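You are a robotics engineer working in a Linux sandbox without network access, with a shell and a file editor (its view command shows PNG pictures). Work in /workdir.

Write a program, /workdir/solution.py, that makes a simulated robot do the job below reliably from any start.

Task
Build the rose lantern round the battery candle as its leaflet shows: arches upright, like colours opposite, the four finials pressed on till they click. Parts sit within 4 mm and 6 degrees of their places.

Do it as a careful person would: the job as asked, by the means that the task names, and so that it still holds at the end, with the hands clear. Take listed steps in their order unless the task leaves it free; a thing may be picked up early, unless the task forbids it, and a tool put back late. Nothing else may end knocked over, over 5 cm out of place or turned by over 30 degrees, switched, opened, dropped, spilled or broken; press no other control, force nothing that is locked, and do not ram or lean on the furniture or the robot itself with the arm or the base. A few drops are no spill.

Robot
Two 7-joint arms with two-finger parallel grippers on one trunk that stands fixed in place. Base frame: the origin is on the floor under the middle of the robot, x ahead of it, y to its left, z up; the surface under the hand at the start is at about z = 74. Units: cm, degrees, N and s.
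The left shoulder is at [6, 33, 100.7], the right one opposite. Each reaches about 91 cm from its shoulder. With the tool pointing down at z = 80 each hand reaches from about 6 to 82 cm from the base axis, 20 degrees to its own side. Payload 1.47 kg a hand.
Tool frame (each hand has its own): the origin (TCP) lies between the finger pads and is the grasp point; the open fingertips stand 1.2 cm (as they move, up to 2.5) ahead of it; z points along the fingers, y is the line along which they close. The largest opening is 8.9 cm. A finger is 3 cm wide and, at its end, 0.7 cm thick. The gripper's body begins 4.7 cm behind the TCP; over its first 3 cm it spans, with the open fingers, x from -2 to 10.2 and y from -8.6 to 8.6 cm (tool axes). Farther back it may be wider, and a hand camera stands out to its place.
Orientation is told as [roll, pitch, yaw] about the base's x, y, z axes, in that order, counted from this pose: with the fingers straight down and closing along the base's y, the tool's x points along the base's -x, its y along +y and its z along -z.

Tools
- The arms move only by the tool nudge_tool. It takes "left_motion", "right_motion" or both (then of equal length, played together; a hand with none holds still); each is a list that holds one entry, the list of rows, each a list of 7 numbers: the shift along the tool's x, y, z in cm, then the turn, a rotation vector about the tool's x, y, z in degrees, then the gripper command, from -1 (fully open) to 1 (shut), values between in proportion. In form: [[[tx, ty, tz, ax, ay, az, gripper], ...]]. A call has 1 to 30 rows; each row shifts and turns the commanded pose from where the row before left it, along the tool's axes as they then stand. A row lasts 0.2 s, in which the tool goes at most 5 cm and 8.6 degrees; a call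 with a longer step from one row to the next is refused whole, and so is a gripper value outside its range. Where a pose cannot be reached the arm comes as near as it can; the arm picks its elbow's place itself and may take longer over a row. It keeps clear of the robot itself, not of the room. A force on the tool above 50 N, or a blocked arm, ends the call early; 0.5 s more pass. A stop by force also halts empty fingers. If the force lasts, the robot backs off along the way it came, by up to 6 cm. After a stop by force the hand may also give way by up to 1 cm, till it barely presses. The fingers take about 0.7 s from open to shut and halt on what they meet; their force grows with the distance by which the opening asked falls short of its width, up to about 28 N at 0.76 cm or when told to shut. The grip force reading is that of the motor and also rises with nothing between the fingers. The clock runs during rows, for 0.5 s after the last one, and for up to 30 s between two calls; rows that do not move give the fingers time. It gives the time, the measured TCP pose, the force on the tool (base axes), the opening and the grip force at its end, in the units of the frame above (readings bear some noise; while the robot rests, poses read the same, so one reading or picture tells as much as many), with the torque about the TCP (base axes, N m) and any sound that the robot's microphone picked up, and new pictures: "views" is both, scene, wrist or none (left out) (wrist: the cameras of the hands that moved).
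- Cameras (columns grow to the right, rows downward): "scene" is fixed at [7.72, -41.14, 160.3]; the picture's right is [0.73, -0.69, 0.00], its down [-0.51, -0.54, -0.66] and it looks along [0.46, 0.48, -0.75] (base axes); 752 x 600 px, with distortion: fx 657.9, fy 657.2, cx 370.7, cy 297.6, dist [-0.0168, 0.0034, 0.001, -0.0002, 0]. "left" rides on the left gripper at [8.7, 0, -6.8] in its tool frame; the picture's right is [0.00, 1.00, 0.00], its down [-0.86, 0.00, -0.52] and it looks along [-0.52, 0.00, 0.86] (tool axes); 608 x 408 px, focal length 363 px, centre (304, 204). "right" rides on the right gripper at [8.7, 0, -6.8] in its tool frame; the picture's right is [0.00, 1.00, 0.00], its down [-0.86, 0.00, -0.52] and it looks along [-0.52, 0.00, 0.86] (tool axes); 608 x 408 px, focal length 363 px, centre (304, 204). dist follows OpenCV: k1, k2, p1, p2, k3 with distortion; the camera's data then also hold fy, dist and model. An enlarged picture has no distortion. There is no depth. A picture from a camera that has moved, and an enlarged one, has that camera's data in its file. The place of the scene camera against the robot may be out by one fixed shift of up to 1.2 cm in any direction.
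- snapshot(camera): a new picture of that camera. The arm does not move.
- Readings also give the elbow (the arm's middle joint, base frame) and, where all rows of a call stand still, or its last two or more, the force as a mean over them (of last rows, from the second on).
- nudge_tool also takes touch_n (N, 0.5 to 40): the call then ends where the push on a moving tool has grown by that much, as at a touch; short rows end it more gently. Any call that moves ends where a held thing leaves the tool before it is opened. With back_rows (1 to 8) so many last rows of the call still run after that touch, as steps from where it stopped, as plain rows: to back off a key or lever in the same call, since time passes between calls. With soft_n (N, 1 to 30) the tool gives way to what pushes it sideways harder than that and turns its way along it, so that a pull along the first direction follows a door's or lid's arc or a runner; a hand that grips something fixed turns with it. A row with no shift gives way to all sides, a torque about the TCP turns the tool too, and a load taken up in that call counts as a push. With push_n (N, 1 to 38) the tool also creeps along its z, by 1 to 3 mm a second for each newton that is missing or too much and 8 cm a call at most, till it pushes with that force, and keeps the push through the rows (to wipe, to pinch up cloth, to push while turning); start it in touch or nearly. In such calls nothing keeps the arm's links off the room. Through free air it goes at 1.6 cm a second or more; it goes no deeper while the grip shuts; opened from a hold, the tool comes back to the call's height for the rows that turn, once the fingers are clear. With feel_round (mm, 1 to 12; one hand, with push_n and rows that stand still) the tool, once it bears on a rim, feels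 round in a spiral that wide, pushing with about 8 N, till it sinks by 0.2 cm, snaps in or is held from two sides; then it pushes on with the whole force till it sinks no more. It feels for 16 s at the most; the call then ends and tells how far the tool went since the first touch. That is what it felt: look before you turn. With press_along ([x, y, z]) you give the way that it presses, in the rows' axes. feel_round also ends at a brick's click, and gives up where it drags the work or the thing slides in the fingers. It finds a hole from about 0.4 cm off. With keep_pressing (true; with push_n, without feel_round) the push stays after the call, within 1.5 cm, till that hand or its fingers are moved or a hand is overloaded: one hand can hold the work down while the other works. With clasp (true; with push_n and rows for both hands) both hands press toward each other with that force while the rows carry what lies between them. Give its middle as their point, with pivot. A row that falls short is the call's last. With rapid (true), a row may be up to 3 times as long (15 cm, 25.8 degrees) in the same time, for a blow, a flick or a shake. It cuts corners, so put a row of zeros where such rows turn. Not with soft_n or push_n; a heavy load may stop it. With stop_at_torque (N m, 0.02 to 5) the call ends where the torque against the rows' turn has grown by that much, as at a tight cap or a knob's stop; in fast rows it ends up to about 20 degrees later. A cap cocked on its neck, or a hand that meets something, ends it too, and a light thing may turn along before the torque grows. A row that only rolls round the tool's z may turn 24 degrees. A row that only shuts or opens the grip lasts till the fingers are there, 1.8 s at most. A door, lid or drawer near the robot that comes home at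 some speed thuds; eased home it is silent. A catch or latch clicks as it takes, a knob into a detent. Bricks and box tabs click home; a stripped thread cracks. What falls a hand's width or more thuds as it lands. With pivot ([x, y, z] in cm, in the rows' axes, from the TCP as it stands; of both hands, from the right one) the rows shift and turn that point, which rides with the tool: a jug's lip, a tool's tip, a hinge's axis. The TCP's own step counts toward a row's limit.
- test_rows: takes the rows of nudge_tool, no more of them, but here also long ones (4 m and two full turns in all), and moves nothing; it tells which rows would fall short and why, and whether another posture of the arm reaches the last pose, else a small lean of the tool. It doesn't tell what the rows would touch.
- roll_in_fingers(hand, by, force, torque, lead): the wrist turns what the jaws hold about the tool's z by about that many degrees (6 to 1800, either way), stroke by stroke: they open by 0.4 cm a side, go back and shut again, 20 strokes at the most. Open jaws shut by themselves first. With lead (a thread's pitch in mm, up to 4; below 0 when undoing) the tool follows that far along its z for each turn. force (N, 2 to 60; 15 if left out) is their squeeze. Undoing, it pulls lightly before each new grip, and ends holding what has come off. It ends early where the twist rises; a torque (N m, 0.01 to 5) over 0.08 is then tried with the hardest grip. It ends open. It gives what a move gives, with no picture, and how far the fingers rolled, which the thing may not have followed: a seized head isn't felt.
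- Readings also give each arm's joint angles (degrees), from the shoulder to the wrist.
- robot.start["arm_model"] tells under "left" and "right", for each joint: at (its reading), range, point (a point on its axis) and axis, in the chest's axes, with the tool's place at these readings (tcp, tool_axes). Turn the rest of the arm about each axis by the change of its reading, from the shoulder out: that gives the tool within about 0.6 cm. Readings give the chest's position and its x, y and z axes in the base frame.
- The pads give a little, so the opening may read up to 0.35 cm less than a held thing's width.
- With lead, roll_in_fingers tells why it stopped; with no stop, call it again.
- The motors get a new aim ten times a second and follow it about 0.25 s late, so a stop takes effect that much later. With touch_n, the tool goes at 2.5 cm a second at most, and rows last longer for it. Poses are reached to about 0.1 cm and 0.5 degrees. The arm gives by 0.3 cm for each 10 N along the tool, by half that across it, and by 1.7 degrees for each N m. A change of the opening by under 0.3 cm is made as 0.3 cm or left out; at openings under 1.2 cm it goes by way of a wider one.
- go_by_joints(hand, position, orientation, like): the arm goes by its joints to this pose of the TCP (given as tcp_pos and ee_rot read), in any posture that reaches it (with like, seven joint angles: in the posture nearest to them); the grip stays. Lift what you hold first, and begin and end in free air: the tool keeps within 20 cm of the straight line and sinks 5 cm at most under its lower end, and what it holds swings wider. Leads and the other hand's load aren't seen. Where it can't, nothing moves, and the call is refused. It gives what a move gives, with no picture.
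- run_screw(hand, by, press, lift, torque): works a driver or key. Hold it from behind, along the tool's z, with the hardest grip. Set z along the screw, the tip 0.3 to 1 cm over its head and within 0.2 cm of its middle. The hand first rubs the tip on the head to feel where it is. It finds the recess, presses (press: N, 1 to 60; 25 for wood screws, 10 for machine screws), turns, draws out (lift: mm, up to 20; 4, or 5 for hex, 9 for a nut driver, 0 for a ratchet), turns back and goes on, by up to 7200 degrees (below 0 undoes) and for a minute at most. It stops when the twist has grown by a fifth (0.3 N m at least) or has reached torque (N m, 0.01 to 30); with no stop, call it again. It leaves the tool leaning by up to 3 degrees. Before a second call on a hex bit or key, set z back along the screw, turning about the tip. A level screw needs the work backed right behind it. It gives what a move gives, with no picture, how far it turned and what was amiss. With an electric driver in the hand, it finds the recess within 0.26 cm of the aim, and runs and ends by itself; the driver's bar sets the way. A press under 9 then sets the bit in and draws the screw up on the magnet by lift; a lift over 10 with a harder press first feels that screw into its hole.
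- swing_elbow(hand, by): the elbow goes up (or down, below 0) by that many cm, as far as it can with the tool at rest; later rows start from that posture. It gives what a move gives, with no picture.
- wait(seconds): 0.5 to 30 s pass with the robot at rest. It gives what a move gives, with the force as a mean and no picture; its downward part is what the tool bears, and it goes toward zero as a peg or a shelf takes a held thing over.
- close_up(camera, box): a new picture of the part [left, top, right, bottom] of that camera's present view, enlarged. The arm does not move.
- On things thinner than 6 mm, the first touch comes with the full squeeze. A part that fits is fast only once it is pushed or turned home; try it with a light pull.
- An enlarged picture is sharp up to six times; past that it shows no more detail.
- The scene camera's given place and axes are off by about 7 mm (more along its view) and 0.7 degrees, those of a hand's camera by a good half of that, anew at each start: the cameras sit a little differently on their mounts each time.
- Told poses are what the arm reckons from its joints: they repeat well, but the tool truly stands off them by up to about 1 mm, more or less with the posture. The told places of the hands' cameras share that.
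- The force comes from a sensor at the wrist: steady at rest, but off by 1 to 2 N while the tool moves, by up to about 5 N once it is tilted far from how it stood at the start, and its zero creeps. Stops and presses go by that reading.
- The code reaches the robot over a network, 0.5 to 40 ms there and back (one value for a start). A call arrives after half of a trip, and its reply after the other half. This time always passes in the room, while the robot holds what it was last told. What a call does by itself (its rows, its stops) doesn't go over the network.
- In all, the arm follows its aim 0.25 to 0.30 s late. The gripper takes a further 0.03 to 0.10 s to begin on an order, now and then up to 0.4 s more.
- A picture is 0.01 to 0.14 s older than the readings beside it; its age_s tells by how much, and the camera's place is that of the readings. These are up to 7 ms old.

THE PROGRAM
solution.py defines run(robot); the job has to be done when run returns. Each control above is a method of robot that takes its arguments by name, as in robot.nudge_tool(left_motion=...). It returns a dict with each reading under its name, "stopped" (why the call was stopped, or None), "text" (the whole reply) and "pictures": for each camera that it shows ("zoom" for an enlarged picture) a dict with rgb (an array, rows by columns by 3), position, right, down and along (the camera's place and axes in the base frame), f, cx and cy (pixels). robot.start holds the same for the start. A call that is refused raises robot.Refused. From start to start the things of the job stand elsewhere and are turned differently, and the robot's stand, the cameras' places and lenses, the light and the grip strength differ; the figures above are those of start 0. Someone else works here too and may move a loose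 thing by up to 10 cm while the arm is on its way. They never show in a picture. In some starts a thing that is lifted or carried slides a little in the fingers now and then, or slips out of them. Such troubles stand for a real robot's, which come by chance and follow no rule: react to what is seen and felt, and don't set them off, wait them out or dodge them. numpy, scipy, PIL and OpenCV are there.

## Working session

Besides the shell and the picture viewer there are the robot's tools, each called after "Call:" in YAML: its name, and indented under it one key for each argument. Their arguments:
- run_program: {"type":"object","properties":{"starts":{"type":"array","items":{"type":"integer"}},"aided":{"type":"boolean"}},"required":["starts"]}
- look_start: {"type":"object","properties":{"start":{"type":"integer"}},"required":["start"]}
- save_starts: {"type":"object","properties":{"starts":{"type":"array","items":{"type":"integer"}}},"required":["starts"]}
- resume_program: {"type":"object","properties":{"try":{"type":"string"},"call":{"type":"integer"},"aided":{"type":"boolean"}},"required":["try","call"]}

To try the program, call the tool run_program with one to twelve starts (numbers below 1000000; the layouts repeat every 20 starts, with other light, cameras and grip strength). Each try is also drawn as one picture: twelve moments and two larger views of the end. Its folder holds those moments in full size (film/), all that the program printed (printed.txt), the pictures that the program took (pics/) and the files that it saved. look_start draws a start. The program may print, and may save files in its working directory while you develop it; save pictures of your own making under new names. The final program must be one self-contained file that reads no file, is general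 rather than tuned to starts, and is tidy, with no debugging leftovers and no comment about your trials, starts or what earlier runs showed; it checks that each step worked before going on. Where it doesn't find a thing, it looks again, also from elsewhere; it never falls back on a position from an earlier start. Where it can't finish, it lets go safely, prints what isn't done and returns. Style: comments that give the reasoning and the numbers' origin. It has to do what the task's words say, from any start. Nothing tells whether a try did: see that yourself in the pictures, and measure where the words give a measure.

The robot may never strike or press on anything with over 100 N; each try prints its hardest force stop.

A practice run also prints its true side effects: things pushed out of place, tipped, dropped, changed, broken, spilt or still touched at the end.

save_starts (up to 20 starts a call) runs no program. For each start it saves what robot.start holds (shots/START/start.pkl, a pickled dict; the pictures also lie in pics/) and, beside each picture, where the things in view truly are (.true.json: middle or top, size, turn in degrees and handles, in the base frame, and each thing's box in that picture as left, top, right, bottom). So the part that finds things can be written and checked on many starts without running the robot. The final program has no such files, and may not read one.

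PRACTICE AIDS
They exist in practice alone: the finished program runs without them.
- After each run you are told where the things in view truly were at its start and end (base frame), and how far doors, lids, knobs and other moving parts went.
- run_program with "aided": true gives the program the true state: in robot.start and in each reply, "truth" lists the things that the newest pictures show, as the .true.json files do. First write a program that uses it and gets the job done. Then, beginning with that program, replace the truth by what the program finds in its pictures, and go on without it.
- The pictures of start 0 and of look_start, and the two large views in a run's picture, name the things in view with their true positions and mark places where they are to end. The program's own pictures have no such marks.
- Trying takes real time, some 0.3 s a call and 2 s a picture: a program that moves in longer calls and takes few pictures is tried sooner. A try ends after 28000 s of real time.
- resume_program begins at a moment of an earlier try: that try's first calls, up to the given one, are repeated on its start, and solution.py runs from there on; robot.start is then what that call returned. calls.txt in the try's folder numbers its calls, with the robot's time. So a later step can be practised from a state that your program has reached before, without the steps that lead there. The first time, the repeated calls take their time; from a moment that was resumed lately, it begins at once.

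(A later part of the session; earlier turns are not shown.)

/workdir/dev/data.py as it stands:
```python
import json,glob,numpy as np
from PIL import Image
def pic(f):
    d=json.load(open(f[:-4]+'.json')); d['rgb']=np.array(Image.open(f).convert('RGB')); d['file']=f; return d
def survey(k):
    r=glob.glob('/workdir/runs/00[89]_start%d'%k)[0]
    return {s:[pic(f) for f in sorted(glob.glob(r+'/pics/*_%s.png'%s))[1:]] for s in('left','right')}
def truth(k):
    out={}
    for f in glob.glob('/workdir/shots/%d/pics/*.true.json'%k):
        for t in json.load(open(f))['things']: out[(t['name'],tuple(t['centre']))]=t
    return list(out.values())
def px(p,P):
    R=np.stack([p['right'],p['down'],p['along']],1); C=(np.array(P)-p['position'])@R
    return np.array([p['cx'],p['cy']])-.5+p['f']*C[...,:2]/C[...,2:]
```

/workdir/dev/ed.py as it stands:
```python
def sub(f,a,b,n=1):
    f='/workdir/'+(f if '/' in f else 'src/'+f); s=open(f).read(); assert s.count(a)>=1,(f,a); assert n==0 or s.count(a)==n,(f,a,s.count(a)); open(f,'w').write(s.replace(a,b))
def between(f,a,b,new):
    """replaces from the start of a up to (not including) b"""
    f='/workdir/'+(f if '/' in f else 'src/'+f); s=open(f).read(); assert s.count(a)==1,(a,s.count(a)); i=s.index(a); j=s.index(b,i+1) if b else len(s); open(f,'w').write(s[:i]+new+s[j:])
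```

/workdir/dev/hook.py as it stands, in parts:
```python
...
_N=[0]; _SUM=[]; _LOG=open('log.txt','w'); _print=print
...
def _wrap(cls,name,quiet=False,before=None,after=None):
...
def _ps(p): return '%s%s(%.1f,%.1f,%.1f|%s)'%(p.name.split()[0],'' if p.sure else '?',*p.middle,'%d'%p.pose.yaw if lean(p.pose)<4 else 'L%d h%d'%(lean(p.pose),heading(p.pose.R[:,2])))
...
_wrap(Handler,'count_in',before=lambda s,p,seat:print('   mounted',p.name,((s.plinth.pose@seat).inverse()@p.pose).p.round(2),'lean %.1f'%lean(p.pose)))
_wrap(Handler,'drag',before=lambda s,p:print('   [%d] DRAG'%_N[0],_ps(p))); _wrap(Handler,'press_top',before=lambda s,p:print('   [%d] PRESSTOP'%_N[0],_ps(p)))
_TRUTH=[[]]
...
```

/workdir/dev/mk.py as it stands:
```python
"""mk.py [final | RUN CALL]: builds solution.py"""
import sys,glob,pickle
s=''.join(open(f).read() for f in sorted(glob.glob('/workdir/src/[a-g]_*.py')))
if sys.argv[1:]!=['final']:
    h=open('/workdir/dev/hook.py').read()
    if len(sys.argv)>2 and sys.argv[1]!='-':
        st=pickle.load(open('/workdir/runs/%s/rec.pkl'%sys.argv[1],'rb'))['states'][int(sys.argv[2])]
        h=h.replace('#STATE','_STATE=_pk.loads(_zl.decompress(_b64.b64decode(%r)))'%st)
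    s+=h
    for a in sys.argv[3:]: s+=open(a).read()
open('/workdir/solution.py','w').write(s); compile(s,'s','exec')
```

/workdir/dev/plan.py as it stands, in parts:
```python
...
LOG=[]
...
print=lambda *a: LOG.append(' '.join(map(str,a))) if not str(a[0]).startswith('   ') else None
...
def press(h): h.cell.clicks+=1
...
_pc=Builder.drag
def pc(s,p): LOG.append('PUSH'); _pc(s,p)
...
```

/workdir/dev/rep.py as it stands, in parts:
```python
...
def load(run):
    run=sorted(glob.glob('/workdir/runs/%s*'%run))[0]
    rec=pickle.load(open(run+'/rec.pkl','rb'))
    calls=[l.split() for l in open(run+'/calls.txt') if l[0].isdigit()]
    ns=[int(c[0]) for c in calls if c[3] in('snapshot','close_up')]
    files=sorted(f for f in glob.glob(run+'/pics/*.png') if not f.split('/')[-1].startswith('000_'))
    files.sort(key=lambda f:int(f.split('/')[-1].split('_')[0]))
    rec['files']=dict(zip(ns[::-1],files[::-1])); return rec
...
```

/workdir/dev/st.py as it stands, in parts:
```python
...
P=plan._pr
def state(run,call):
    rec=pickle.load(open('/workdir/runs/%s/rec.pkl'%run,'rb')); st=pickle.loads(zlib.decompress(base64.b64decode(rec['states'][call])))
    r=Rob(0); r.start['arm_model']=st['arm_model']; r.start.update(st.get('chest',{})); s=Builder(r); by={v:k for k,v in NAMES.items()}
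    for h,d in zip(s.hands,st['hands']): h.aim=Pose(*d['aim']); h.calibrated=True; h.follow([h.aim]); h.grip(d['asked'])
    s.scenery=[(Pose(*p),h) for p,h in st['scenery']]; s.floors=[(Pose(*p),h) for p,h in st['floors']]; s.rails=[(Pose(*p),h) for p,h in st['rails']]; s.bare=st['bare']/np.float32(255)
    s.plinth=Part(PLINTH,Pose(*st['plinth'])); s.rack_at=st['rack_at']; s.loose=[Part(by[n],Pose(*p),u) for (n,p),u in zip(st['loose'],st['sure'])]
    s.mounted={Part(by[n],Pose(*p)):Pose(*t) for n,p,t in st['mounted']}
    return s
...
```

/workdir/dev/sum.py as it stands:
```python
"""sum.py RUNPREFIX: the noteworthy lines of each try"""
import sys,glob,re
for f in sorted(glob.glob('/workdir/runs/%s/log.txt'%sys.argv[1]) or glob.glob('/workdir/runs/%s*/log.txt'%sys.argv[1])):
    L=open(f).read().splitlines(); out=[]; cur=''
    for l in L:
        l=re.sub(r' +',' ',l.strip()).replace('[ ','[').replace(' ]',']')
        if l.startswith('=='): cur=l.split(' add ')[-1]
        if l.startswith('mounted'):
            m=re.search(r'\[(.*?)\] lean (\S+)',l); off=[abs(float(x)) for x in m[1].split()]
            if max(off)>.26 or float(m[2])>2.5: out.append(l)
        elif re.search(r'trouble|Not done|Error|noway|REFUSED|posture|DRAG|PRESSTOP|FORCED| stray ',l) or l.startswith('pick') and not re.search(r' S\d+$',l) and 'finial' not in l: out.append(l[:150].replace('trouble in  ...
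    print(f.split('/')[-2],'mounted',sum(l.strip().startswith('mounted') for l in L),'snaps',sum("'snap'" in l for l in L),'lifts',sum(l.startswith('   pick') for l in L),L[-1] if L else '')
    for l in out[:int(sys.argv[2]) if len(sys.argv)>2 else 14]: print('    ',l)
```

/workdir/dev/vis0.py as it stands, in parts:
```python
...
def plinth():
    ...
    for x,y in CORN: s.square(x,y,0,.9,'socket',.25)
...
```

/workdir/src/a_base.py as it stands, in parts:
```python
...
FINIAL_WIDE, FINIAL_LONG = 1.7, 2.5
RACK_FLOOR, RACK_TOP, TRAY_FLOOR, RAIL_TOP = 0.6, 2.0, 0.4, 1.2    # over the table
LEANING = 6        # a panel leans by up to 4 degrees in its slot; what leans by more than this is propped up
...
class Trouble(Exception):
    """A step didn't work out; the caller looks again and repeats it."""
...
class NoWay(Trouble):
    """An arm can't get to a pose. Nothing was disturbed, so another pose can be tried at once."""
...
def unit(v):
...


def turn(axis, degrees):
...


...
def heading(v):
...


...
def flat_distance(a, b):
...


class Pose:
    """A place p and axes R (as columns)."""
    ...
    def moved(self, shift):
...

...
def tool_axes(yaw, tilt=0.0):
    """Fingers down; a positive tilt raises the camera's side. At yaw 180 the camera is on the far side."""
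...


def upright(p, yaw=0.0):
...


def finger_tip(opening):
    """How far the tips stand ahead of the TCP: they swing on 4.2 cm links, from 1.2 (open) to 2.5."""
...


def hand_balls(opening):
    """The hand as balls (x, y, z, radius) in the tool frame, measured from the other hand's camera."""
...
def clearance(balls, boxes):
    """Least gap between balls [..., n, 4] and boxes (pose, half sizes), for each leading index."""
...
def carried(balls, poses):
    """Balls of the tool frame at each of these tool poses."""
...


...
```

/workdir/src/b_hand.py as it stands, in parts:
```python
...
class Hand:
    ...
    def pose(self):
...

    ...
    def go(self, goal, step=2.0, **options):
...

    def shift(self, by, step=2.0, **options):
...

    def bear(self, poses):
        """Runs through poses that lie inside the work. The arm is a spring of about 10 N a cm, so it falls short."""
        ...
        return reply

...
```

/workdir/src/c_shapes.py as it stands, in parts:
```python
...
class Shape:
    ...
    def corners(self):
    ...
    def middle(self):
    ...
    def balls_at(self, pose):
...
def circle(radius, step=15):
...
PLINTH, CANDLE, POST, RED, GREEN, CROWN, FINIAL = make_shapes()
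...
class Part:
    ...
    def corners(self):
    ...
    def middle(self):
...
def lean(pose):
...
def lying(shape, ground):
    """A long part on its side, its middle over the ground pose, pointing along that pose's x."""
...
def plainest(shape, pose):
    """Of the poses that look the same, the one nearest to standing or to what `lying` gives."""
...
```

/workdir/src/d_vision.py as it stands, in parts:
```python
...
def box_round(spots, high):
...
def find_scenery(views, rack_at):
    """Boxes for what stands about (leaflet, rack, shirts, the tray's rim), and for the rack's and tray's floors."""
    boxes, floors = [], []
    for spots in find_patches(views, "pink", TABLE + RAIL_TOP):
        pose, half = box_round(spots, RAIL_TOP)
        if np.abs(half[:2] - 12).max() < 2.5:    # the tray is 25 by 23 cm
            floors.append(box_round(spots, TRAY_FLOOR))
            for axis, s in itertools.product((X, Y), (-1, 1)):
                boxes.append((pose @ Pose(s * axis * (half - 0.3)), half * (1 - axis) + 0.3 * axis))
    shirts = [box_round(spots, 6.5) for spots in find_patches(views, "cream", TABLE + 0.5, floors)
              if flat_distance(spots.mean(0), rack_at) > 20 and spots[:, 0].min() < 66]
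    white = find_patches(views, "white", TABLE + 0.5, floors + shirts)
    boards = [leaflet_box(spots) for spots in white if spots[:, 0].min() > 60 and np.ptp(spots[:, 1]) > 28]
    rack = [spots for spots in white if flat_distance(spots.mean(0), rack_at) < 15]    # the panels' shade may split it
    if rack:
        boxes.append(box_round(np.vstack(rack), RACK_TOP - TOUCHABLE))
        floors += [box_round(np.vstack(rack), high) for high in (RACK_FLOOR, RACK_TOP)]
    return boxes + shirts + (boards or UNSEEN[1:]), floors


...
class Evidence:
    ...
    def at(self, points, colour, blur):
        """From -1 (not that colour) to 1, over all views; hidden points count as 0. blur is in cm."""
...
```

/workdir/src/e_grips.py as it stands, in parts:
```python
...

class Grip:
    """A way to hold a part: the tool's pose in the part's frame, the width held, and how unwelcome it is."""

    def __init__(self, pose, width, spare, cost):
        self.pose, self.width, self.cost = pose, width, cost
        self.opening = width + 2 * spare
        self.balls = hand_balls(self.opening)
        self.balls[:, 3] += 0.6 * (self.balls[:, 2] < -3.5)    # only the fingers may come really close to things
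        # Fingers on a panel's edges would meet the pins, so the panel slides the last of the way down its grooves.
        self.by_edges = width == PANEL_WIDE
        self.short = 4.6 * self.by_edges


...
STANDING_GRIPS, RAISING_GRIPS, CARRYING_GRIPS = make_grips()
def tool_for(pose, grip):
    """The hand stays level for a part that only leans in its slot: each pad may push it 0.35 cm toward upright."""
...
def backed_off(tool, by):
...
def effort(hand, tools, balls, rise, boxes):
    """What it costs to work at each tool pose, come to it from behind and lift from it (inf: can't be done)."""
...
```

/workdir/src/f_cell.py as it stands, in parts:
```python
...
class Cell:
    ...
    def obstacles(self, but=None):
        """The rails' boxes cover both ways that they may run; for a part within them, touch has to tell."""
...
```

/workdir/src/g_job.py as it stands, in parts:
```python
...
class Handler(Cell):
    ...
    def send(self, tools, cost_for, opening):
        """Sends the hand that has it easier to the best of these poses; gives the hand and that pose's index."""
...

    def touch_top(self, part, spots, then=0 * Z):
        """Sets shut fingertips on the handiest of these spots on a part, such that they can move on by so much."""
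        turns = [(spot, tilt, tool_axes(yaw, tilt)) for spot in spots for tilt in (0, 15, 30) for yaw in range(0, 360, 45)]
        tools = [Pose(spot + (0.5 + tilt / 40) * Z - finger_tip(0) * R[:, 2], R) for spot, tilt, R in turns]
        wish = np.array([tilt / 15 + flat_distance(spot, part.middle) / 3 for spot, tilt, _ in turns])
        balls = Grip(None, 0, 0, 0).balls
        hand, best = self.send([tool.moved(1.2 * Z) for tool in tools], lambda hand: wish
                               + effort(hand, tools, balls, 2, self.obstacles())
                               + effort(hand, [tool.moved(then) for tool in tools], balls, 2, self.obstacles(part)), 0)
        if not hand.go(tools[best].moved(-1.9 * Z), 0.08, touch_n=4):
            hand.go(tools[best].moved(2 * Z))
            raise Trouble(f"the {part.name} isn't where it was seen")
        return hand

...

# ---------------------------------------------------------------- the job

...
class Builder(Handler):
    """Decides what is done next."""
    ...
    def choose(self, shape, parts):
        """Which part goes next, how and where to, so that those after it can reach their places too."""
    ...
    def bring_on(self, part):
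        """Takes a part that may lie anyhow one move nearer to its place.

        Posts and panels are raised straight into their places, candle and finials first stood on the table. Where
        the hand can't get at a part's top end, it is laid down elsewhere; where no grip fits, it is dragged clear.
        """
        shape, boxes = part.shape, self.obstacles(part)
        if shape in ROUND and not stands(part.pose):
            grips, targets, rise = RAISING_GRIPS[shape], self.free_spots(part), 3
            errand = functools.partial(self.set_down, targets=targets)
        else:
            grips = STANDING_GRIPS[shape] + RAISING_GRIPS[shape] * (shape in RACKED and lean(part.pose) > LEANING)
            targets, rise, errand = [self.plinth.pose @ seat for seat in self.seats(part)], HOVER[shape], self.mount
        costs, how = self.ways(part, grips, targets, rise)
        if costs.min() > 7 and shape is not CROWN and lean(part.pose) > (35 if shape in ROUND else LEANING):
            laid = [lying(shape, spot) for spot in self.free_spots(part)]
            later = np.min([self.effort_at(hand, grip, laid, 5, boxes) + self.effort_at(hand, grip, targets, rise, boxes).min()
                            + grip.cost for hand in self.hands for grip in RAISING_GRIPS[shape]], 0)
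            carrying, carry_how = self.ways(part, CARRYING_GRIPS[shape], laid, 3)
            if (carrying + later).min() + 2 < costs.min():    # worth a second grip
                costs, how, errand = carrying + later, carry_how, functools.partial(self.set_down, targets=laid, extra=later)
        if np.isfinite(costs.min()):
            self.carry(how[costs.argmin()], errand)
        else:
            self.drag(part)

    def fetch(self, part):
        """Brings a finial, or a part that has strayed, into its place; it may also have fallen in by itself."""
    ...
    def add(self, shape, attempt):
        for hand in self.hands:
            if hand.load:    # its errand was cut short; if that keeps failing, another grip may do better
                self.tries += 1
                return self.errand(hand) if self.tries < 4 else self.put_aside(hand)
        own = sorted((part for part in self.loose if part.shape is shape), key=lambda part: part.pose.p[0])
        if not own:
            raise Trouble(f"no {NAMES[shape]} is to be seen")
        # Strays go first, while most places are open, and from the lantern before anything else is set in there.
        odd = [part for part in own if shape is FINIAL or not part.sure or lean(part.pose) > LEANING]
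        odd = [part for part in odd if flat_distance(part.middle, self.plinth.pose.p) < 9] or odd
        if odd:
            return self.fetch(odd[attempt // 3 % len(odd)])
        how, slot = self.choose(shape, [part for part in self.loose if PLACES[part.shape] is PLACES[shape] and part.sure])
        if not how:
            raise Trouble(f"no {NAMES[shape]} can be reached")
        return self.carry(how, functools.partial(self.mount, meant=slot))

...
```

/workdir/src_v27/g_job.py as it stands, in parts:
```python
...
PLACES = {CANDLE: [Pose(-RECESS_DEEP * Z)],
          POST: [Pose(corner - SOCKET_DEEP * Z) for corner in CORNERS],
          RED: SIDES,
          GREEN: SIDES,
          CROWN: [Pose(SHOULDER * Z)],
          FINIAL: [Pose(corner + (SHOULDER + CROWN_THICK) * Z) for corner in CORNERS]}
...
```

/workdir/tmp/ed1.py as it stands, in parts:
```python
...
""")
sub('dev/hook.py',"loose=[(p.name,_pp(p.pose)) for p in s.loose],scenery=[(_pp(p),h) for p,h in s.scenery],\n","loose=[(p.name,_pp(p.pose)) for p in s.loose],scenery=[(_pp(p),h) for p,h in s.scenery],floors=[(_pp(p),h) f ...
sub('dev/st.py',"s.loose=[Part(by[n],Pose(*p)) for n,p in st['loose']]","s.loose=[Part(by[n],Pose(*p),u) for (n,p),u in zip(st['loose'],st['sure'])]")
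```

View /workdir/tmp/a.png

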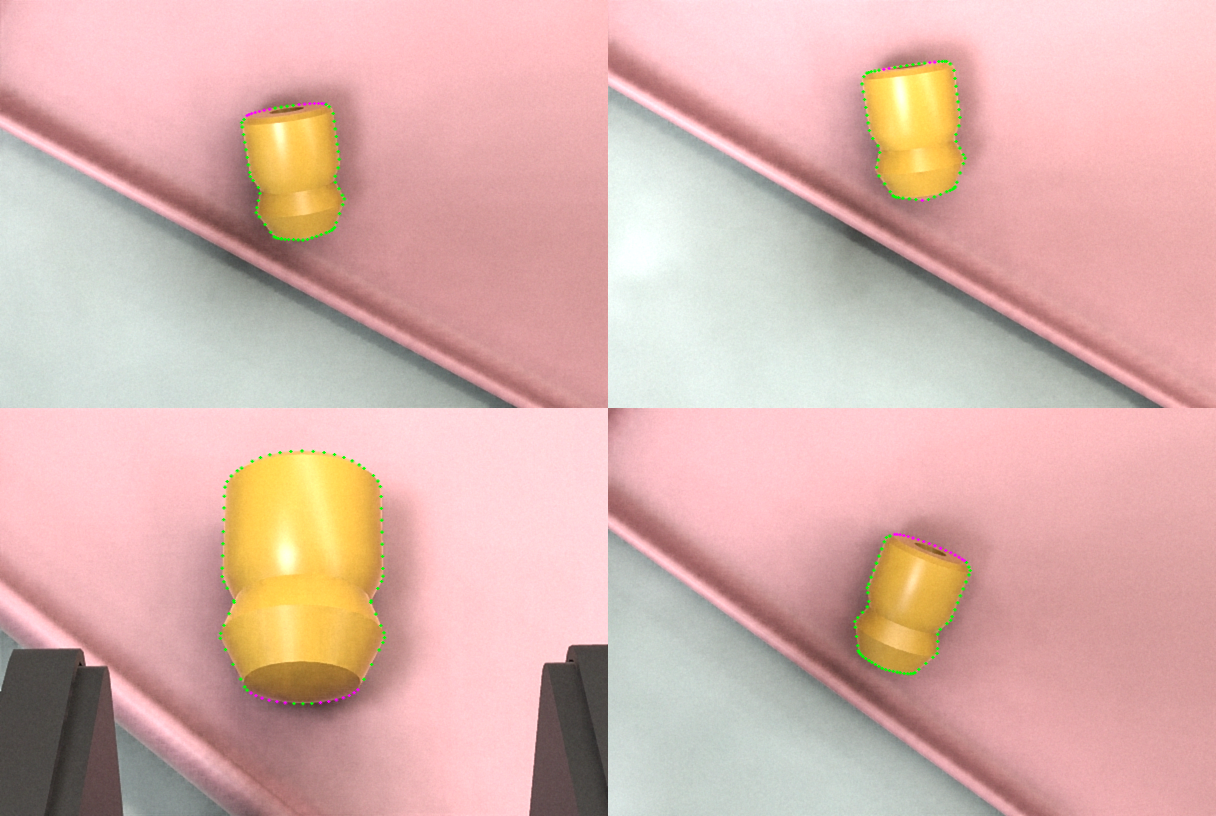

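```bash
cd /workdir && python - <<'E'
import json,glob
for k in (3,10):
    for f in glob.glob('shots/%d/pics/*scene*.true.json'%k):
        T=json.load(open(f)); T=T if isinstance(T,list) else T.get('things',T)
        for t in T:
            if 'tray' in t['name'] or 'rack' in t['name']: print(k,t)
E
grep -c DRAG runs/034*/log.txt; cat > tmp/q.py <<'E'
import sys; sys.path.insert(0,'/workdir/dev')
from st import *
np.set_printoptions(suppress=True,precision=2,linewidth=200)
job=state('034_start3',316)
for p,h in job.scenery: P(p.p,round(p.yaw,1),h)
part=min((p for p in job.loose),key=lambda p:p.middle[0])
part.pose=lying(FINIAL,upright([52.5,-20.7,74.4],-142))
boxes=job.obstacles(part)
for i,g in enumerate(CARRYING_GRIPS[FINIAL]+RAISING_GRIPS[FINIAL]):
    t=tool_for(part.pose,g); gap=clearance(carried(g.balls,[t,backed_off(t,4.5),t.moved(3.5*Z)]),boxes)
    P(i,gap.min().round(2),end=' | ')
E
python tmp/q.py; grep -n "def finial_grips\|FINIAL" src_v27/*.py | head -30
```

```text
3 {'name': 'lantern parts tray', 'centre': [63.0, -25.3, 74.6], 'size': [23.0, 25.0, 1.2], 'yaw': -90.0, 'tilt': 0, 'foot_top_z': [74.0, 75.2], 'box': [307, 214, 486, 331]}
10 {'name': 'lantern parts tray', 'centre': [68.0, -25.3, 74.6], 'size': [23.0, 25.0, 1.2], 'yaw': -90.0, 'tilt': 0, 'foot_top_z': [74.0, 75.2], 'box': [307, 354, 546, 569]}
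runs/034_start23/log.txt:1
runs/034_start24/log.txt:0
runs/034_start3/log.txt:1
runs/034_start4/log.txt:0
runs/034_start43/log.txt:1
runs/034_start44/log.txt:0
runs/034_start49/log.txt:0
runs/034_start50/log.txt:1
[ 63.12 -36.7   74.6 ] 90.0 [ 0.3  12.38  0.6 ]
[ 63.12 -14.05  74.6 ] 90.0 [ 0.3  12.38  0.6 ]
[ 75.2  -25.38  74.6 ] 90.0 [11.62  0.3   0.6 ]
[ 51.05 -25.37  74.6 ] 90.0 [11.62  0.3   0.6 ]
[64.14 17.84 74.7 ] 85.6 [10.42 11.64  0.7 ]
[ 60.62 -51.75  77.25] 90.0 [10.25 11.62  3.25]
[91.15  1.88 87.07] -3.4 [ 3 22 16]
0 -0.45 | 1 -0.45 | 2 -0.45 | 3 -0.42 | 4 -0.43 | 5 -0.45 | 6 -0.45 | 7 -0.45 | 8 -0.47 | 9 -0.22 | 10 -0.45 | 11 -0.39 | 12 -0.45 | 13 -0.47 | 14 -0.21 | 15 -0.45 | 16 -0.45 | 17 -0.45 | 18 -0.46 | 19 -0.47 | 20 -0.45 | 21 -0.45 | 22 -0.45 | 23 -0.17 | 24 -1.0 | 25 -0.45 | 26 -0.45 | 27 -0.45 | 28 -0.17 | 29 -1.0 | 30 -0.45 | 31 -0.45 | 32 -0.39 | 33 -0.16 | 34 -0.21 | 35 -0.45 | 36 -0.45 | 37 -0.45 | 38 -0.17 | 39 -0.47 | 40 -2.37 | 41 -0.61 | src_v27/a_base.py:31:FINIAL_WIDE, FINIAL_LONG = 1.7, 2.5
src_v27/c_shapes.py:156:    finial, r = Shape("brass", FINIAL_WIDE, 30), FINIAL_WIDE / 2
src_v27/c_shapes.py:157:    finial.box([-r, -r, 0], [r, r, FINIAL_LONG], solid=False)
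src_v27/c_shapes.py:160:                                   (0, FINIAL_LONG)]))
src_v27/c_shapes.py:165:PLINTH, CANDLE, POST, RED, GREEN, CROWN, FINIAL = make_shapes()
src_v27/c_shapes.py:168:         FINIAL: "finial"}
src_v27/c_shapes.py:170:         RED: ["red", "dark", "pale"], GREEN: ["green", "red", "dark", "pale"], FINIAL: ["gold", "brass", "wood"]}
src_v27/d_vision.py:381:    rings = np.array([circle(r) + z * Z for r, z in FINIAL.lathes[0]])
src_v27/d_vision.py:383:    for pose in [upright(spot - 0.9 * Z)] + [lying(FINIAL, upright(spot - 0.9 * Z, yaw)) for yaw in range(0, 360, 10)]:
src_v27/e_grips.py:38:        FINIAL: [low_grip(0.55 * Z, tilt, FINIAL_WIDE) for tilt in (0, 16, 30, 42)]}
src_v27/e_grips.py:40:    ground = lying(FINIAL, Pose(0 * Z)).inverse()
src_v27/e_grips.py:42:    carrying = {FINIAL: [low_grip(0.3 * Z + aside * turn(Z, yaw)[:, 0], tilt, FINIAL_LONG if yaw % 180 else FINIAL_WIDE,
src_v27/e_grips.py:47:    raising = {FINIAL: [low_grip(np.array([0.25, 0, 0.15]), 60, FINIAL_WIDE, 0, ground, cost=-3.5)]}
src_v27/f_cell.py:5:KIT = {CANDLE: 1, POST: 4, RED: 2, GREEN: 2, CROWN: 1, FINIAL: 4}
src_v27/f_cell.py:174:                 if self.in_the_open(pose.p, FINIAL) and all(flat_distance(pose.p, p) > 2 for p in flames)]
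src_v27/f_cell.py:175:        self.loose += [Part(FINIAL, upright(np.r_[p[:2], self.floor_at(p)])) for p in spots[:self.missing(FINIAL)]]
src_v27/g_job.py:12:          FINIAL: [Pose(corner + (SHOULDER + CROWN_THICK) * Z) for corner in CORNERS]}
src_v27/g_job.py:15:MOUTH = {CANDLE: RECESS_DEEP, POST: SOCKET_DEEP, RED: SHOULDER, GREEN: SHOULDER, CROWN: PIN, FINIAL: PIN - CROWN_THICK}
src_v27/g_job.py:76:        yaw = 0.01 if part.shape in (CANDLE, FINIAL) else 5
src_v27/g_job.py:115:        roll = 1.0 if hand.load.shape in (CROWN, CANDLE, FINIAL) else 0.3
src_v27/g_job.py:199:        tool = Pose(part.pose.at(FINIAL_LONG * Z) - finger_tip(0) * hand.aim.R[:, 2], hand.aim.R)
src_v27/g_job.py:217:            if self.lower(hand, goal, MOUTH[shape]) < (0.7 if shape is FINIAL else 0.3):
src_v27/g_job.py:222:        clicked = shape is FINIAL and hand.press()
src_v27/g_job.py:227:        if shape is FINIAL and not clicked:
src_v27/g_job.py:315:            costs, how = self.ways(part, RAISING_GRIPS[FINIAL], targets, 3)
src_v27/g_job.py:317:                laid, grip = [lying(FINIAL, target) for target in targets], RAISING_GRIPS[FINIAL][0]
src_v27/g_job.py:320:                carrying, carry_how = self.ways(part, CARRYING_GRIPS[FINIAL], laid, 3)
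src_v27/g_job.py:335:            if shape is FINIAL:
```

```bash
cd /workdir && for f in runs/02[89]*/log.txt runs/03*/log.txt; do grep -A8 DRAG $f | grep -E "DRAG|\] at|examined" | awk -v f=$f '/DRAG/{if(s)print s; s=substr(f,6,11) $0; n=0; next} {n++; if(n==2||n==3){sub(/rot.*F/,"F"); sub(/true.*/,""); s=s $0}} END{if(s)print s}' ; done | tr -s ' ' | cut -c1-200
```

```text
030_start3/ [216] DRAG candle(55.1,-11.8,76.3|L21 h90)
030_start3/ [230] DRAG candle(55.4,-11.5,76.3|L20 h90) [250] at [ 0.01 0. -0. ] F [ 0.3 -0.3 0.3] w 5.4 [251] at [0.01 0. 0.01] F [ 0.2 -0.3 0.2] w 3.67
031_start10 [112] DRAG post(58.0,6.2,75.9|L82 h67)
031_start10 [129] DRAG post(57.9,5.4,74.8|L89 h65)
031_start10 [144] DRAG post(57.9,5.4,74.8|L89 h65)
031_start10 [159] DRAG post(57.9,5.2,74.8|L89 h65)
031_start10 [174] DRAG post(57.8,5.1,74.8|L89 h65)
031_start10 [189] DRAG post(57.8,5.1,74.9|L89 h65)
031_start10 [222] DRAG post(57.8,5.0,74.9|L89 h65)
031_start2/ [156] DRAG post(41.2,-10.6,74.8|L90 h-113)
031_start9/ [233] DRAG post(76.0,-9.2,77.4|L73 h-52)
031_start9/ [285] DRAG post(78.3,-6.2,74.8|L89 h-19)
031_start9/ [303] DRAG post(75.1,-7.6,74.8|L89 h-16)
032_start10 [88] DRAG candle(72.4,-22.6,76.2|-251) [93] at [-0.94 3.75 0.07] F [-0.2 -0.5 -0.6] w 0.0 [102] examined candle(72.2,-20.8,76.2|-258) 
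032_start10 [102] DRAG candle(72.2,-20.8,76.2|-258) [107] at [-0.91 -3.63 0.44] F [0.7 2.9 6.3] w 0.0 [116] examined candle(71.9,-22.5,76.2|-25) 
032_start10 [736] DRAG finial(57.5,-24.1,75.2|L89 h-136) [741] at [4.05 1. 0.5 ] F [-3.6 -1.6 9.7] w 0.0 [745] examined finial(61.5,-23.1,75.3|L89 h-137) 
032_start10 [785] DRAG finial(68.2,-35.5,75.2|L89 h-22) [790] at [-1.03 3.95 -0.03] F [-0.9 -1.2 -0.3] w 0.0 [795] examined finial(67.4,-35.1,75.2|L89 h-15) 
032_start10 [863] DRAG finial(61.3,-22.6,75.2|L89 h-138) [868] at [0.97 3.69 0.5 ] F [-3.6 -4.9 9.1] w 0.0 [873] examined finial(62.1,-18.8,75.2|L89 h-141) 
032_start10 [873] DRAG finial(62.1,-18.8,75.2|L89 h-141) [878] at [-0.07 -3.98 -0.05] F [-0.5 -0.9 0.2] w 0.0 [882] examined finial(61.4,-20.3,75.3|L89 h-138) 
032_start10 [882] DRAG finial(61.4,-20.3,75.3|L89 h-138) [887] at [2.84 3.01 0.48] F [-3.1 -1. 8.1] w 0.0 [892] examined finial(64.3,-18.6,75.2|L89 h-141) 
032_start13 [387] DRAG finial(47.3,-30.0,75.3|L89 h-138) [392] at [3.93 0.94 0.47] F [-3.5 -1. 10.1] w 0.0 [397] examined finial(51.3,-29.0,75.3|L89 h-138) 
032_start13 [515] DRAG finial(57.6,-26.2,75.3|L140 h38) [520] at [-2.62 -2.63 0.48] F [2. 1.7 6.8] w 0.0 [525] examined finial(55.0,-29.0,75.2|L89 h-124) 
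032_start14 [510] DRAG finial(72.6,-29.4,75.2|L89 h-129) [516] at [-3.54 2.25 0.22] F [-1.1 1.4 3.6] w 0.0 [521] examined finial(70.9,-28.5,75.2|L89 h-127) 
032_start2/ [535] DRAG finial(54.6,-40.1,75.2|L90 h-25) [540] at [-0.04 4.15 -0.02] F [ 0.1 -0.2 -0.8] w 0.0 [544] examined finial(54.8,-38.9,75.2|L89 h-5) 
032_start5/ [671] DRAG finial(69.1,-32.2,75.2|L89 h-42) [676] at [-3.66 0.87 0.47] F [ 1.2 -1.5 4.8] w 0.0 [680] examined finial(65.9,-31.3,75.2|L89 h-43) 
032_start9/ [108] DRAG post(61.4,-13.4,74.8|L89 h-96) [113] at [-3.23 1.87 0.53] F [ 1.4 -1.1 6.1] w 0.0 [122] examined post(57.9,-11.4,74.8|L89 h-96) 
032_start9/ [639] DRAG finial(66.0,-45.9,75.2|L90 h1) [644] at [0.14 3.79 0.59] F [-1.5 -1.1 7.8] w 0.0 [649] examined finial(66.6,-42.7,75.2|L89 h-3) 
032_start9/ [1033] DRAG finial(76.5,-10.7,88.4|L157 h45) [1039] at [ 3.97 -1.08 0.04] F [ 0.4 -0.3 -0.5] w 0.0
032_start9/ [1048] DRAG finial(80.4,-12.8,75.1|L173 h-112)
032_start9/ [1090] DRAG finial(80.6,-12.4,74.9|L89 h48)
032_start9/ [1091] DRAG finial(80.6,-12.4,74.9|L89 h48)
032_start9/ [1117] DRAG finial(80.7,-12.4,74.9|L89 h48)
032_start9/ [1118] DRAG finial(80.7,-12.4,74.9|L89 h48)
032_start9/ [1118] DRAG finial(80.7,-12.4,74.9|L89 h48)
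032_start9/ [1180] DRAG finial(80.7,-12.4,74.9|L89 h48)
033_start9/ [786] DRAG finial(73.9,-40.6,75.2|L156 h25) [792] at [ 4.03 -0.01 0.44] F [-3. 0. 6.2] w 0.0 [796] examined finial(78.0,-40.7,75.2|L90 h16) 
034_start23 [356] DRAG finial(52.7,-20.9,75.3|L90 h-142) [361] at [3.87 0.99 0.46] F [-3. -1.4 9.7] w 0.0 [366] examined finial(56.3,-19.7,75.2|L89 h-143) 
034_start3/ [321] DRAG finial(52.5,-20.7,75.3|L90 h-142) [326] at [3.98 0.99 0.45] F [-2.6 -0.6 8.8] w 0.0 [331] examined finial(56.2,-19.5,75.2|L89 h-142) 
034_start43 [329] DRAG finial(52.4,-20.6,75.2|L89 h-142) [334] at [4.01 1.03 0.42] F [-3.6 -0.4 9. ] w 0.0 [339] examined finial(56.2,-19.4,75.2|L89 h-142) 
034_start50 [480] DRAG finial(64.3,-35.2,75.2|L89 h-19) [485] at [ 0.01 4.08 -0.05] F [ 0. -0.7 0.3] w 0.0 [490] examined finial(64.6,-33.9,75.2|L90 h-11) 
```

```bash
cd /workdir && python - <<'E'
import sys; sys.path.insert(0,'dev')
from ed import *
between('g_job.py','    def touch_top(self','# ---------------------------------------------------------------- the job','''    def poise(self, part, moves):
        """Brings shut fingertips over the handiest of these (spot, way on from there, cost).

        Gives the hand, its pose with the fingertips 0.5 cm over that spot, and that way.
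        """
        options = [(Pose(spot + (0.5 + tilt / 40) * Z - finger_tip(0) * R[:, 2], R), way, cost + tilt / 15 + yaw % 90 / 90)
                   for spot, way, cost in moves for tilt in (0, 15, 30) for yaw in range(0, 360, 45)
                   for R in [tool_axes(heading(way) + yaw, tilt)]]
        tools, ways, wish = zip(*options)
        ends = [tool.moved(way) for tool, way in zip(tools, ways)]
        hand, best = self.send([tool.moved(1.5 * Z) for tool in tools], lambda hand: wish
                               + effort(hand, tools, SHUT_HAND, 2, self.obstacles())
                               + effort(hand, ends, SHUT_HAND, 2, self.obstacles(part)), 0)
        hand.shunned.append((tools[best], 1.5))    # should it fail, another spot or slant may do better
        return hand, tools[best], ways[best]

    def touch_top(self, part, moves):
        hand, tool, way = self.poise(part, moves)
        if not hand.go(tool.moved(-1.9 * Z), 0.08, touch_n=4):
            hand.go(tool.moved(2 * Z))
            raise Trouble(f"the {part.name} isn't where it was seen")
        return hand, way

    def press_top(self, part):
        """Presses on a finial with the fingertips: its sides may be too smooth for the pads to drive it home."""
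        hand, _ = self.touch_top(part, [(part.pose.at(FINIAL_LONG * Z), 0 * Z, 0)])
        hand.press()
        hand.shift(3 * Z, 0.5)

    def push(self, part, ways):
        """Pushes a part from behind, 1 cm up: that is over the tray's rim and rails, and puts no weight on the tray."""
        body, (low, *_, top), moves = part.shape.balls_at(part.pose), sorted(part.corners()[:, 2]), []
        if top < low + 1.4:
            raise NoWay(f"the {part.name} is too flat to push")
        for rank, way in enumerate(ways):
            ahead, aside, _ = ((body[:, :3] - part.middle) @ turn(Z, heading(way))).T
            behind = (body[:, 3] - ahead)[np.abs(aside) < 2].max(initial=0) + 2.2    # a finger is 3.2 cm wide
            moves.append((np.r_[(part.middle - behind * unit(way))[:2], low + 0.5], way + unit(way), rank / 3))
        hand, tool, way = self.poise(part, moves)
        if not hand.go(tool, 0.2, touch_n=4):
            hand.shift(way, 0.2, touch_n=4)
            part.pose = part.pose.moved(way - unit(way))
        hand.go(tool.moved(3 * Z), 0.5)

    def drag(self, part, way):
        """Draws a part along with 5 N on its top."""
        body = part.shape.balls_at(part.pose)
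        hand, _ = self.touch_top(part, [(ball[:3] + ball[3] * Z, way, flat_distance(ball[:3], part.middle) / 3)
                                        for ball in body[::len(body) // 10 + 1]])
        start = hand.aim.moved(-0.5 * Z)
        hand.bear(between(hand.aim, start, 0.2) + between(start, start.moved(way), 0.3))
        hand.shift(3 * Z, 0.5)
        part.pose = part.pose.moved(way)

    def shove(self, part):
        """Moves a part that no grip fits 3 cm toward where there is room and reach."""
        body, around = part.shape.balls_at(part.pose), self.obstacles(part)

        def room(way):
            course = carried(body, [Pose(share * way) for share in (0, 0.25, 0.5, 1)])
            gaps = np.array([clearance(course, [box]) for box in around])
            pushed = np.maximum(np.minimum(gaps[:, :1], 0.5) - gaps, 0)    # nothing else is to be moved along
            return (np.minimum(gaps, 2.5) - 10 * pushed).sum() - 0.15 * flat_distance(part.middle + way, [46, 0, 0])

        ways, part.sure = sorted(circle(3, 15), key=room, reverse=True), False
        try:
            self.push(part, ways[:6])
        except NoWay:
            self.drag(part, ways[0])
            raise Trouble(f"what the {part.name} lay on may have been dragged along") from None


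''')
sub('g_job.py','''        else:
            self.drag(part)
''','''        else:
            self.shove(part)
''')
sub('g_job.py','where no grip fits, it is dragged clear.','where no grip fits, it is shoved clear.')
sub('e_grips.py','''        self.balls = hand_balls(self.opening)
        self.balls[:, 3] += 0.6 * (self.balls[:, 2] < -3.5)    # only the fingers may come really close to things
''','''        self.balls = wary_balls(self.opening)
''')
sub('e_grips.py','''class Grip:''','''def wary_balls(opening):
    """Only the fingers may come really close to things."""
    balls = hand_balls(opening)
    balls[:, 3] += 0.6 * (balls[:, 2] < -3.5)
    return balls


SHUT_HAND = wary_balls(0)


class Grip:''')
sub('d_vision.py','''        if np.abs(half[:2] - 12).max() < 2.5:    # the tray is 25 by 23 cm
            floors.append(box_round(spots, TRAY_FLOOR))
            for axis, s in itertools.product((X, Y), (-1, 1)):
                boxes.append((pose @ Pose(s * axis * (half - 0.3)), half * (1 - axis) + 0.3 * axis))
''','''        if np.abs(half[:2] - 12).max() < 2.5:    # the tray is 25 by 23 cm, its rim 0.4 thick
            floors.append(box_round(spots, TRAY_FLOOR))
            for axis, s in itertools.product((X, Y), (-1, 1)):
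                boxes.append((pose @ Pose(s * axis * (half - 0.1)), half * (1 - axis) + 0.25 * axis))
''')
sub('dev/hook.py',"_wrap(Handler,'drag',before=lambda s,p:print('   [%d] DRAG'%_N[0],_ps(p)));","_wrap(Handler,'drag',before=lambda s,p,w:print('   [%d] DRAG'%_N[0],_ps(p),w.round(1))); _wrap(Handler,'push',before=lambda s,p,w:print('   [%d] PUSH'%_N[0],_ps(p),w[0].round(1))); _wrap(Handler,'poise',after=lambda s,r,*a:print('   poised',r[0].side,r[1].p.round(1),'yaw %d tilt %d'%(r[1].yaw,np.degrees(np.arcsin(r[1].R[2,0]))),r[2].round(1)));")
sub('dev/sum.py','DRAG|','DRAG|PUSH|')
E
grep -n "drag\|DRAG" dev/plan.py dev/mc.py; cat dev/mc.py | head -50; sed -n 1,60p dev/plan.py
```

```text
dev/plan.py:41:_pc=Builder.drag
dev/plan.py:43:Builder.drag=pc
"""mc.py SEED N: plans the recovery of parts that lie at random places"""
from st import *
rng=np.random.default_rng(int(sys.argv[1]))
for it in range(int(sys.argv[2])):
    k=int(rng.integers(20)); job,loose=setup(k); 
    try: job.survey(0)
    except Exception as e: P(k,'survey',repr(e)); continue
    shape=[CANDLE,POST,POST,RED,GREEN,GREEN,CROWN,FINIAL][rng.integers(8)]
    if sum(p.shape is shape for p in loose)<1: continue
    order=[s for s,c in KIT.items() for _ in range(c)]; n=order.index(shape)+int(rng.integers(KIT[shape]))
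    for s in order[:n]:
        c=[p for p in job.loose if p.shape is s]
        if not c: continue
        p=c[rng.integers(len(c))]; seats=job.seats(p); seat=seats[rng.integers(len(seats))]; p.pose=job.plinth.pose@seat; job.count_in(p,seat)
    c=[p for p in job.loose if p.shape is shape]
    if not c: continue
    part=c[rng.integers(len(c))]; home=part.middle
    for _ in range(300):
        u=rng.uniform(); at=np.r_[(home*u+job.plinth.pose.p*(1-u))[:2]+rng.normal(0,7,2),0]; at[2]=job.floor_at(at,77)
        g=upright(at,rng.uniform(0,360)); part.pose=g if shape is CROWN else lying(shape,g)
        if clearance(shape.balls_at(part.pose),[b for b in job.obstacles(part)[2:]]+[(p,h-[0,0,.05]) for p,h in job.floors[:0]])>0.02 and at[0]>30 and all(job.floor_at(q,77)<=at[2]+.01 for q in part.corners()) and np.mean([job.floor_at(q,77)>at[2]-.01 for q in part.corners()])>.6: break
    else: continue
    if shape is FINIAL: job.loose=[p for p in job.loose if p.shape is not FINIAL or p is part]
    part.sure=False
    P(k,NAMES[shape],n,part.middle.round(1),'h%d'%heading(part.pose.R[:,2]),'plinth',job.plinth.pose.p[:2].round(),one(job,shape)[:260],flush=True)
"""plan.py K...: runs the job's planning on layouts with ideal perception and motion"""
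import sys,pickle,time,glob
sys.path.insert(0,'/workdir/dev')
from data import *
import off
exec(''.join(open(f).read() for f in sorted(glob.glob('/workdir/src/[a-g]_*.py'))))
np.set_printoptions(suppress=True,linewidth=200)
V=0
class Rob:
    class Refused(Exception): pass
    def __init__(s,k):
        s.start=pickle.load(open('/workdir/shots/%d/start.pkl'%k,'rb')); s.state={a:b for a,b in s.start.items() if a!='pictures'}; s.state['stopped']=None; s.n=0
    def put(s,side,pose,q):
        s.state[side+'_tcp_pos']=pose.p; s.state[side+'_ee_rot']=Rotation.from_matrix(pose.R@DOWN).as_euler('xyz',degrees=True); s.state[side+'_joint angles']=np.degrees(q); return s.state
    def go_by_joints(s,hand,position,like,orientation):
        s.n+=1; return s.put(hand,Pose(position,Rotation.from_euler('xyz',orientation,degrees=True).as_matrix()@DOWN),np.radians(like))
LOG=[]
def follow(h,poses,**o):
    if not poses: return False
    if o.get("touch_n")==3: return True
    q,st=h.arm.solve(poses)
    if not np.isfinite(st).all() and h.cell.scenery is not UNSEEN: LOG.append('UNREACH %s %s'%(h.side,poses[-1].p.round()))
    h.robot.n+=1; h.cell.note(h.robot.put(h.side,poses[-1],q[-1])); h.aim=poses[-1]; return False
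def grip(h,w):
    h.asked=w; h.robot.state[h.side+'_gripper_width']=w if w else getattr(h.cell,'want',0); h.cell.note(h.robot.state)
Hand.follow=follow; Hand.grip=grip; Hand.look=lambda h,*a:type('V',(),dict(slack=np.zeros(6),camera=h.pose@Pose(CAMERA_AT,CAMERA_AXES),hand=h))()
class One(dict):
    def __missing__(s,k): return 1.0
fit=lambda *a,**k:One()
trace=lambda *a:None
_pr=print
print=lambda *a: LOG.append(' '.join(map(str,a))) if not str(a[0]).startswith('   ') else None
_pick=Builder.pick
def pick(s,hand,part,pose,g,**k):
    s.want=g.width; t=pose@g.pose; LOG.append('%s:%s%s'%(part.name[:2],hand.side[0],[k+str(G[part.shape].index(g)) for k,G in (('S',STANDING_GRIPS),('R',RAISING_GRIPS),('C',CARRYING_GRIPS)) if g in G[part.shape]][0])); return _pick(s,hand,part,pose,g,**k)
Builder.pick=pick
def lower(h,goal,m): h.go(goal); st=h.arm.solve([goal])[1][0]; LOG[-1]+='(%.1f)'%st if st>1 else ''; return 0
Builder.lower=staticmethod(lower)
def press(h): h.cell.clicks+=1
Hand.press=press
_pc=Builder.drag
def pc(s,p): LOG.append('PUSH'); _pc(s,p)
Builder.drag=pc
_tt=Builder.touch_top
def tt(s,*a):
    try: return _tt(s,*a)
    except NoWay: raise
    except Trouble: return min(s.hands,key=lambda h:h.aim.p[2])
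Builder.touch_top=tt; Hand.bear=follow
_obs=Builder.observe
def obs(s,h,p):
    r=_obs(s,h,p)
    if not r: LOG.append('NOWATCH')
    return r
Builder.observe=obs
_tr=Hand.travel
def tr(h,g):
    try: _tr(h,g)
    except NoWay: LOG.append('noway[%s %s>%s y%d]'%(h.side[0],h.aim.p.round().astype(int),g.p.round().astype(int),g.yaw)); raise
Hand.travel=tr
```

```bash
cd /workdir && python - <<'E'
import sys; sys.path.insert(0,'dev')
from ed import *
sub('dev/plan.py','''def pc(s,p): LOG.append('PUSH'); _pc(s,p)
Builder.drag=pc''','''def pc(s,p,w): LOG.append('DRAG'); _pc(s,p,w)
Builder.drag=pc
_pu=Builder.push
def pu(s,p,w): LOG.append('PUSH'); _pu(s,p,w)
Builder.push=pu''')
sub('dev/plan.py',"except Trouble: return min(s.hands,key=lambda h:h.aim.p[2])","except Trouble: return min(s.hands,key=lambda h:h.aim.p[2]),a[1][0][1]")
E
(timeout 500 python dev/plan.py 3 9 10 13 2 5 14 > tmp/o1.txt 2>&1 &  timeout 500 python dev/mc.py 7 22 > tmp/o2.txt 2>&1; wait); cut -c1-420 tmp/o1.txt; cut -c1-200 tmp/o2.txt
```

```text
3 126s 329 legs ca:rS1 po:lS0 po:lS0 po:lS0 po:lS0 re:lS0 re:lS0 gr:lS0 gr:lS0 cr:rS1 fi:rC20 fi:lR0 fi:lS0 fi:rC6 fi:lR0 fi:lS0 fi:rC20 fi:lR0 fi:lS0 fi:rC20 fi:lR0 fi:lS0 Done: the lantern is built.
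9 121s 344 legs ca:rS3 po:rS0 po:rS0 po:rS2 po:lS2 re:rS2 re:rS7 gr:rS2 gr:lS5 cr:rS1 fi:rC21 fi:lR0 fi:rS0 fi:rC20 fi:lR0 fi:rS0 PUSH fi:rC0 fi:rR0 fi:rS1 fi:rC20 fi:lR0 fi:rS1 Done: the lantern is built.
10 125s 361 legs ca:rS3 po:lS0 po:lS2 po:lS0 po:lS2 re:lS0 re:rS5 gr:lS0 gr:lS0 cr:rS1 fi:rR0 fi:rS0 fi:rC13 fi:lR0 fi:lS0 fi:rC20 fi:lR0 fi:lS1 PUSH fi:rC20 fi:lR0 fi:lS1 Done: the lantern is built.
13 124s 315 legs ca:rS1 po:lS0 po:lS0 po:lS0 po:lS0 re:lS0 re:lS0 gr:lS0 gr:lS0 cr:rS1 fi:rC3 fi:rR0 fi:lS1 fi:rC3 fi:rR0 fi:lS1 fi:rR0 fi:lS1 fi:rC20 fi:rR0 fi:lS1 Done: the lantern is built.
18 green panel 8 [59.8 30.4 76.1] h100 plinth [60.  7.] ok 8s gr:lR0 NOWATCH
14 post 4 [43.7  4.9 74.8] h77 plinth [65.  2.] ok 6s po:lR0
16 post 4 [ 50.3 -11.   74.8] h47 plinth [ 64. -12.] ok 18s po:rC1 po:rR0
16 crown 9 [ 59.4 -33.3  74.8] h0 plinth [ 64. -12.] ok 7s cr:rS0
3 candle 0 [46.2 -7.6 75.9] h-133 plinth [58. -3.] ok 23s PUSH ca:rC0 ca:lR0 ca:rS3
8 green panel 7 [69.6 22.9 76.1] h-14 plinth [61.  3.] ok 17s gr:lC13 gr:rR1
2 finial 13 [ 41.8 -24.   74.8] h-132 plinth [51. -8.] ok 20s fi:rC0 fi:lR0 fi:lS0
15 finial 13 [ 59.7 -19.5  75.2] h-123 plinth [62. -1.] ok 10s fi:rR0 fi:rS1
18 green panel 7 [38.5 25.7 74.1] h-173 plinth [60.  7.] ok 17s gr:rC6 gr:lR1
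18 crown 9 [ 62.2 -13.3  74.8] h0 plinth [60.  7.] ok 8s cr:rS1
18 green panel 8 [58.1 27.3 76.1] h142 plinth [60.  7.] ok 7s gr:lR1
3 green panel 8 [58.8 16.7 76.1] h-113 plinth [58. -3.] ok 20s gr:lC6 gr:lR1
2 candle 0 [44.8  0.1 75.9] h160 plinth [51. -8.] ok 10s ca:rR0 ca:lS3
4 candle 0 [ 53.7 -20.8  76.3] h135 plinth [67.  2.] ok 19s PUSH ca:rC3 ca:rR0 ca:lS3
5 green panel 8 [54.7 20.6 76.1] h49 plinth [51. -3.] ok 7s gr:lR0
0 post 4 [38.9  8.7 74.8] h12 plinth [50. -1.] ok 15s po:rC1 po:rR2
11 green panel 7 [61.  23.9 76.1] h-70 plinth [56.  5.] ok 17s gr:lC0 gr:lR0 NOWATCH
12 post 1 [56.8 19.5 76.8] h-89 plinth [62.  2.] FAILED 44s PUSH PUSH DRAG !the left hand has no free way PUSH DRAG !the left hand has no free way PUSH DRAG !the left hand has no free way PUSH DRAG !t
15 green panel 7 [68.  22.7 76.1] h-95 plinth [62. -1.] ok 18s gr:lC7 gr:rR1
```

```bash
cd /workdir && python - <<'E'
import sys; sys.path.insert(0,'dev')
from ed import *
sub('g_job.py','''        # Strays go first, while most places are open, and from the lantern before anything else is set in there.
        odd = [part for part in own if shape is FINIAL or not part.sure or lean(part.pose) > LEANING]
        odd = [part for part in odd if flat_distance(part.middle, self.plinth.pose.p) < 9] or odd
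        if odd:
            return self.fetch(odd[attempt // 3 % len(odd)])
        how, slot = self.choose(shape, [part for part in self.loose if PLACES[part.shape] is PLACES[shape] and part.sure])
''','''        # Strays go first, while most places are open, and those at the lantern before all. If one can't be got at,
        # the next has its turn: with its neighbours gone there is more room.
        odd = [part for part in own if shape is FINIAL or not part.sure or lean(part.pose) > LEANING]
        odd.sort(key=lambda part: flat_distance(part.middle, self.plinth.pose.p) > 9)
        whose_turn = attempt // 3 % (len(odd) + (len(odd) < len(own)))
        if whose_turn < len(odd):
            return self.fetch(odd[whose_turn])
        how, slot = self.choose(shape, [part for part in self.loose
                                        if PLACES[part.shape] is PLACES[shape] and part.sure and lean(part.pose) < LEANING])
''')
E
cat > tmp/head.py <<'E'

import collections
_bo=Builder.bring_on; _HEAD=[2]
def _bring(s,part):
    global fit
    if _HEAD[0] and part.shape is FINIAL and 80<lean(part.pose)<100 and abs(part.pose.p[2]-74.85)<.15 and not hasattr(part,'flipped'):
        _HEAD[0]-=1; part.flipped=1; print('   FORCED flip')
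        part.pose=plainest(FINIAL, part.pose@Pose(FINIAL_LONG*Z,turn(X,180)))
        f=fit; fit=lambda *a,**k: collections.defaultdict(lambda:1)
        C=CARRYING_GRIPS[FINIAL]; CARRYING_GRIPS[FINIAL]=C[-1:]
        try: return _bo(s,part)
        finally: fit=f; CARRYING_GRIPS[FINIAL]=C
    return _bo(s,part)
Builder.bring_on=_bring
E
python dev/mk.py - - tmp/head.py
```

```text
(no output)
```

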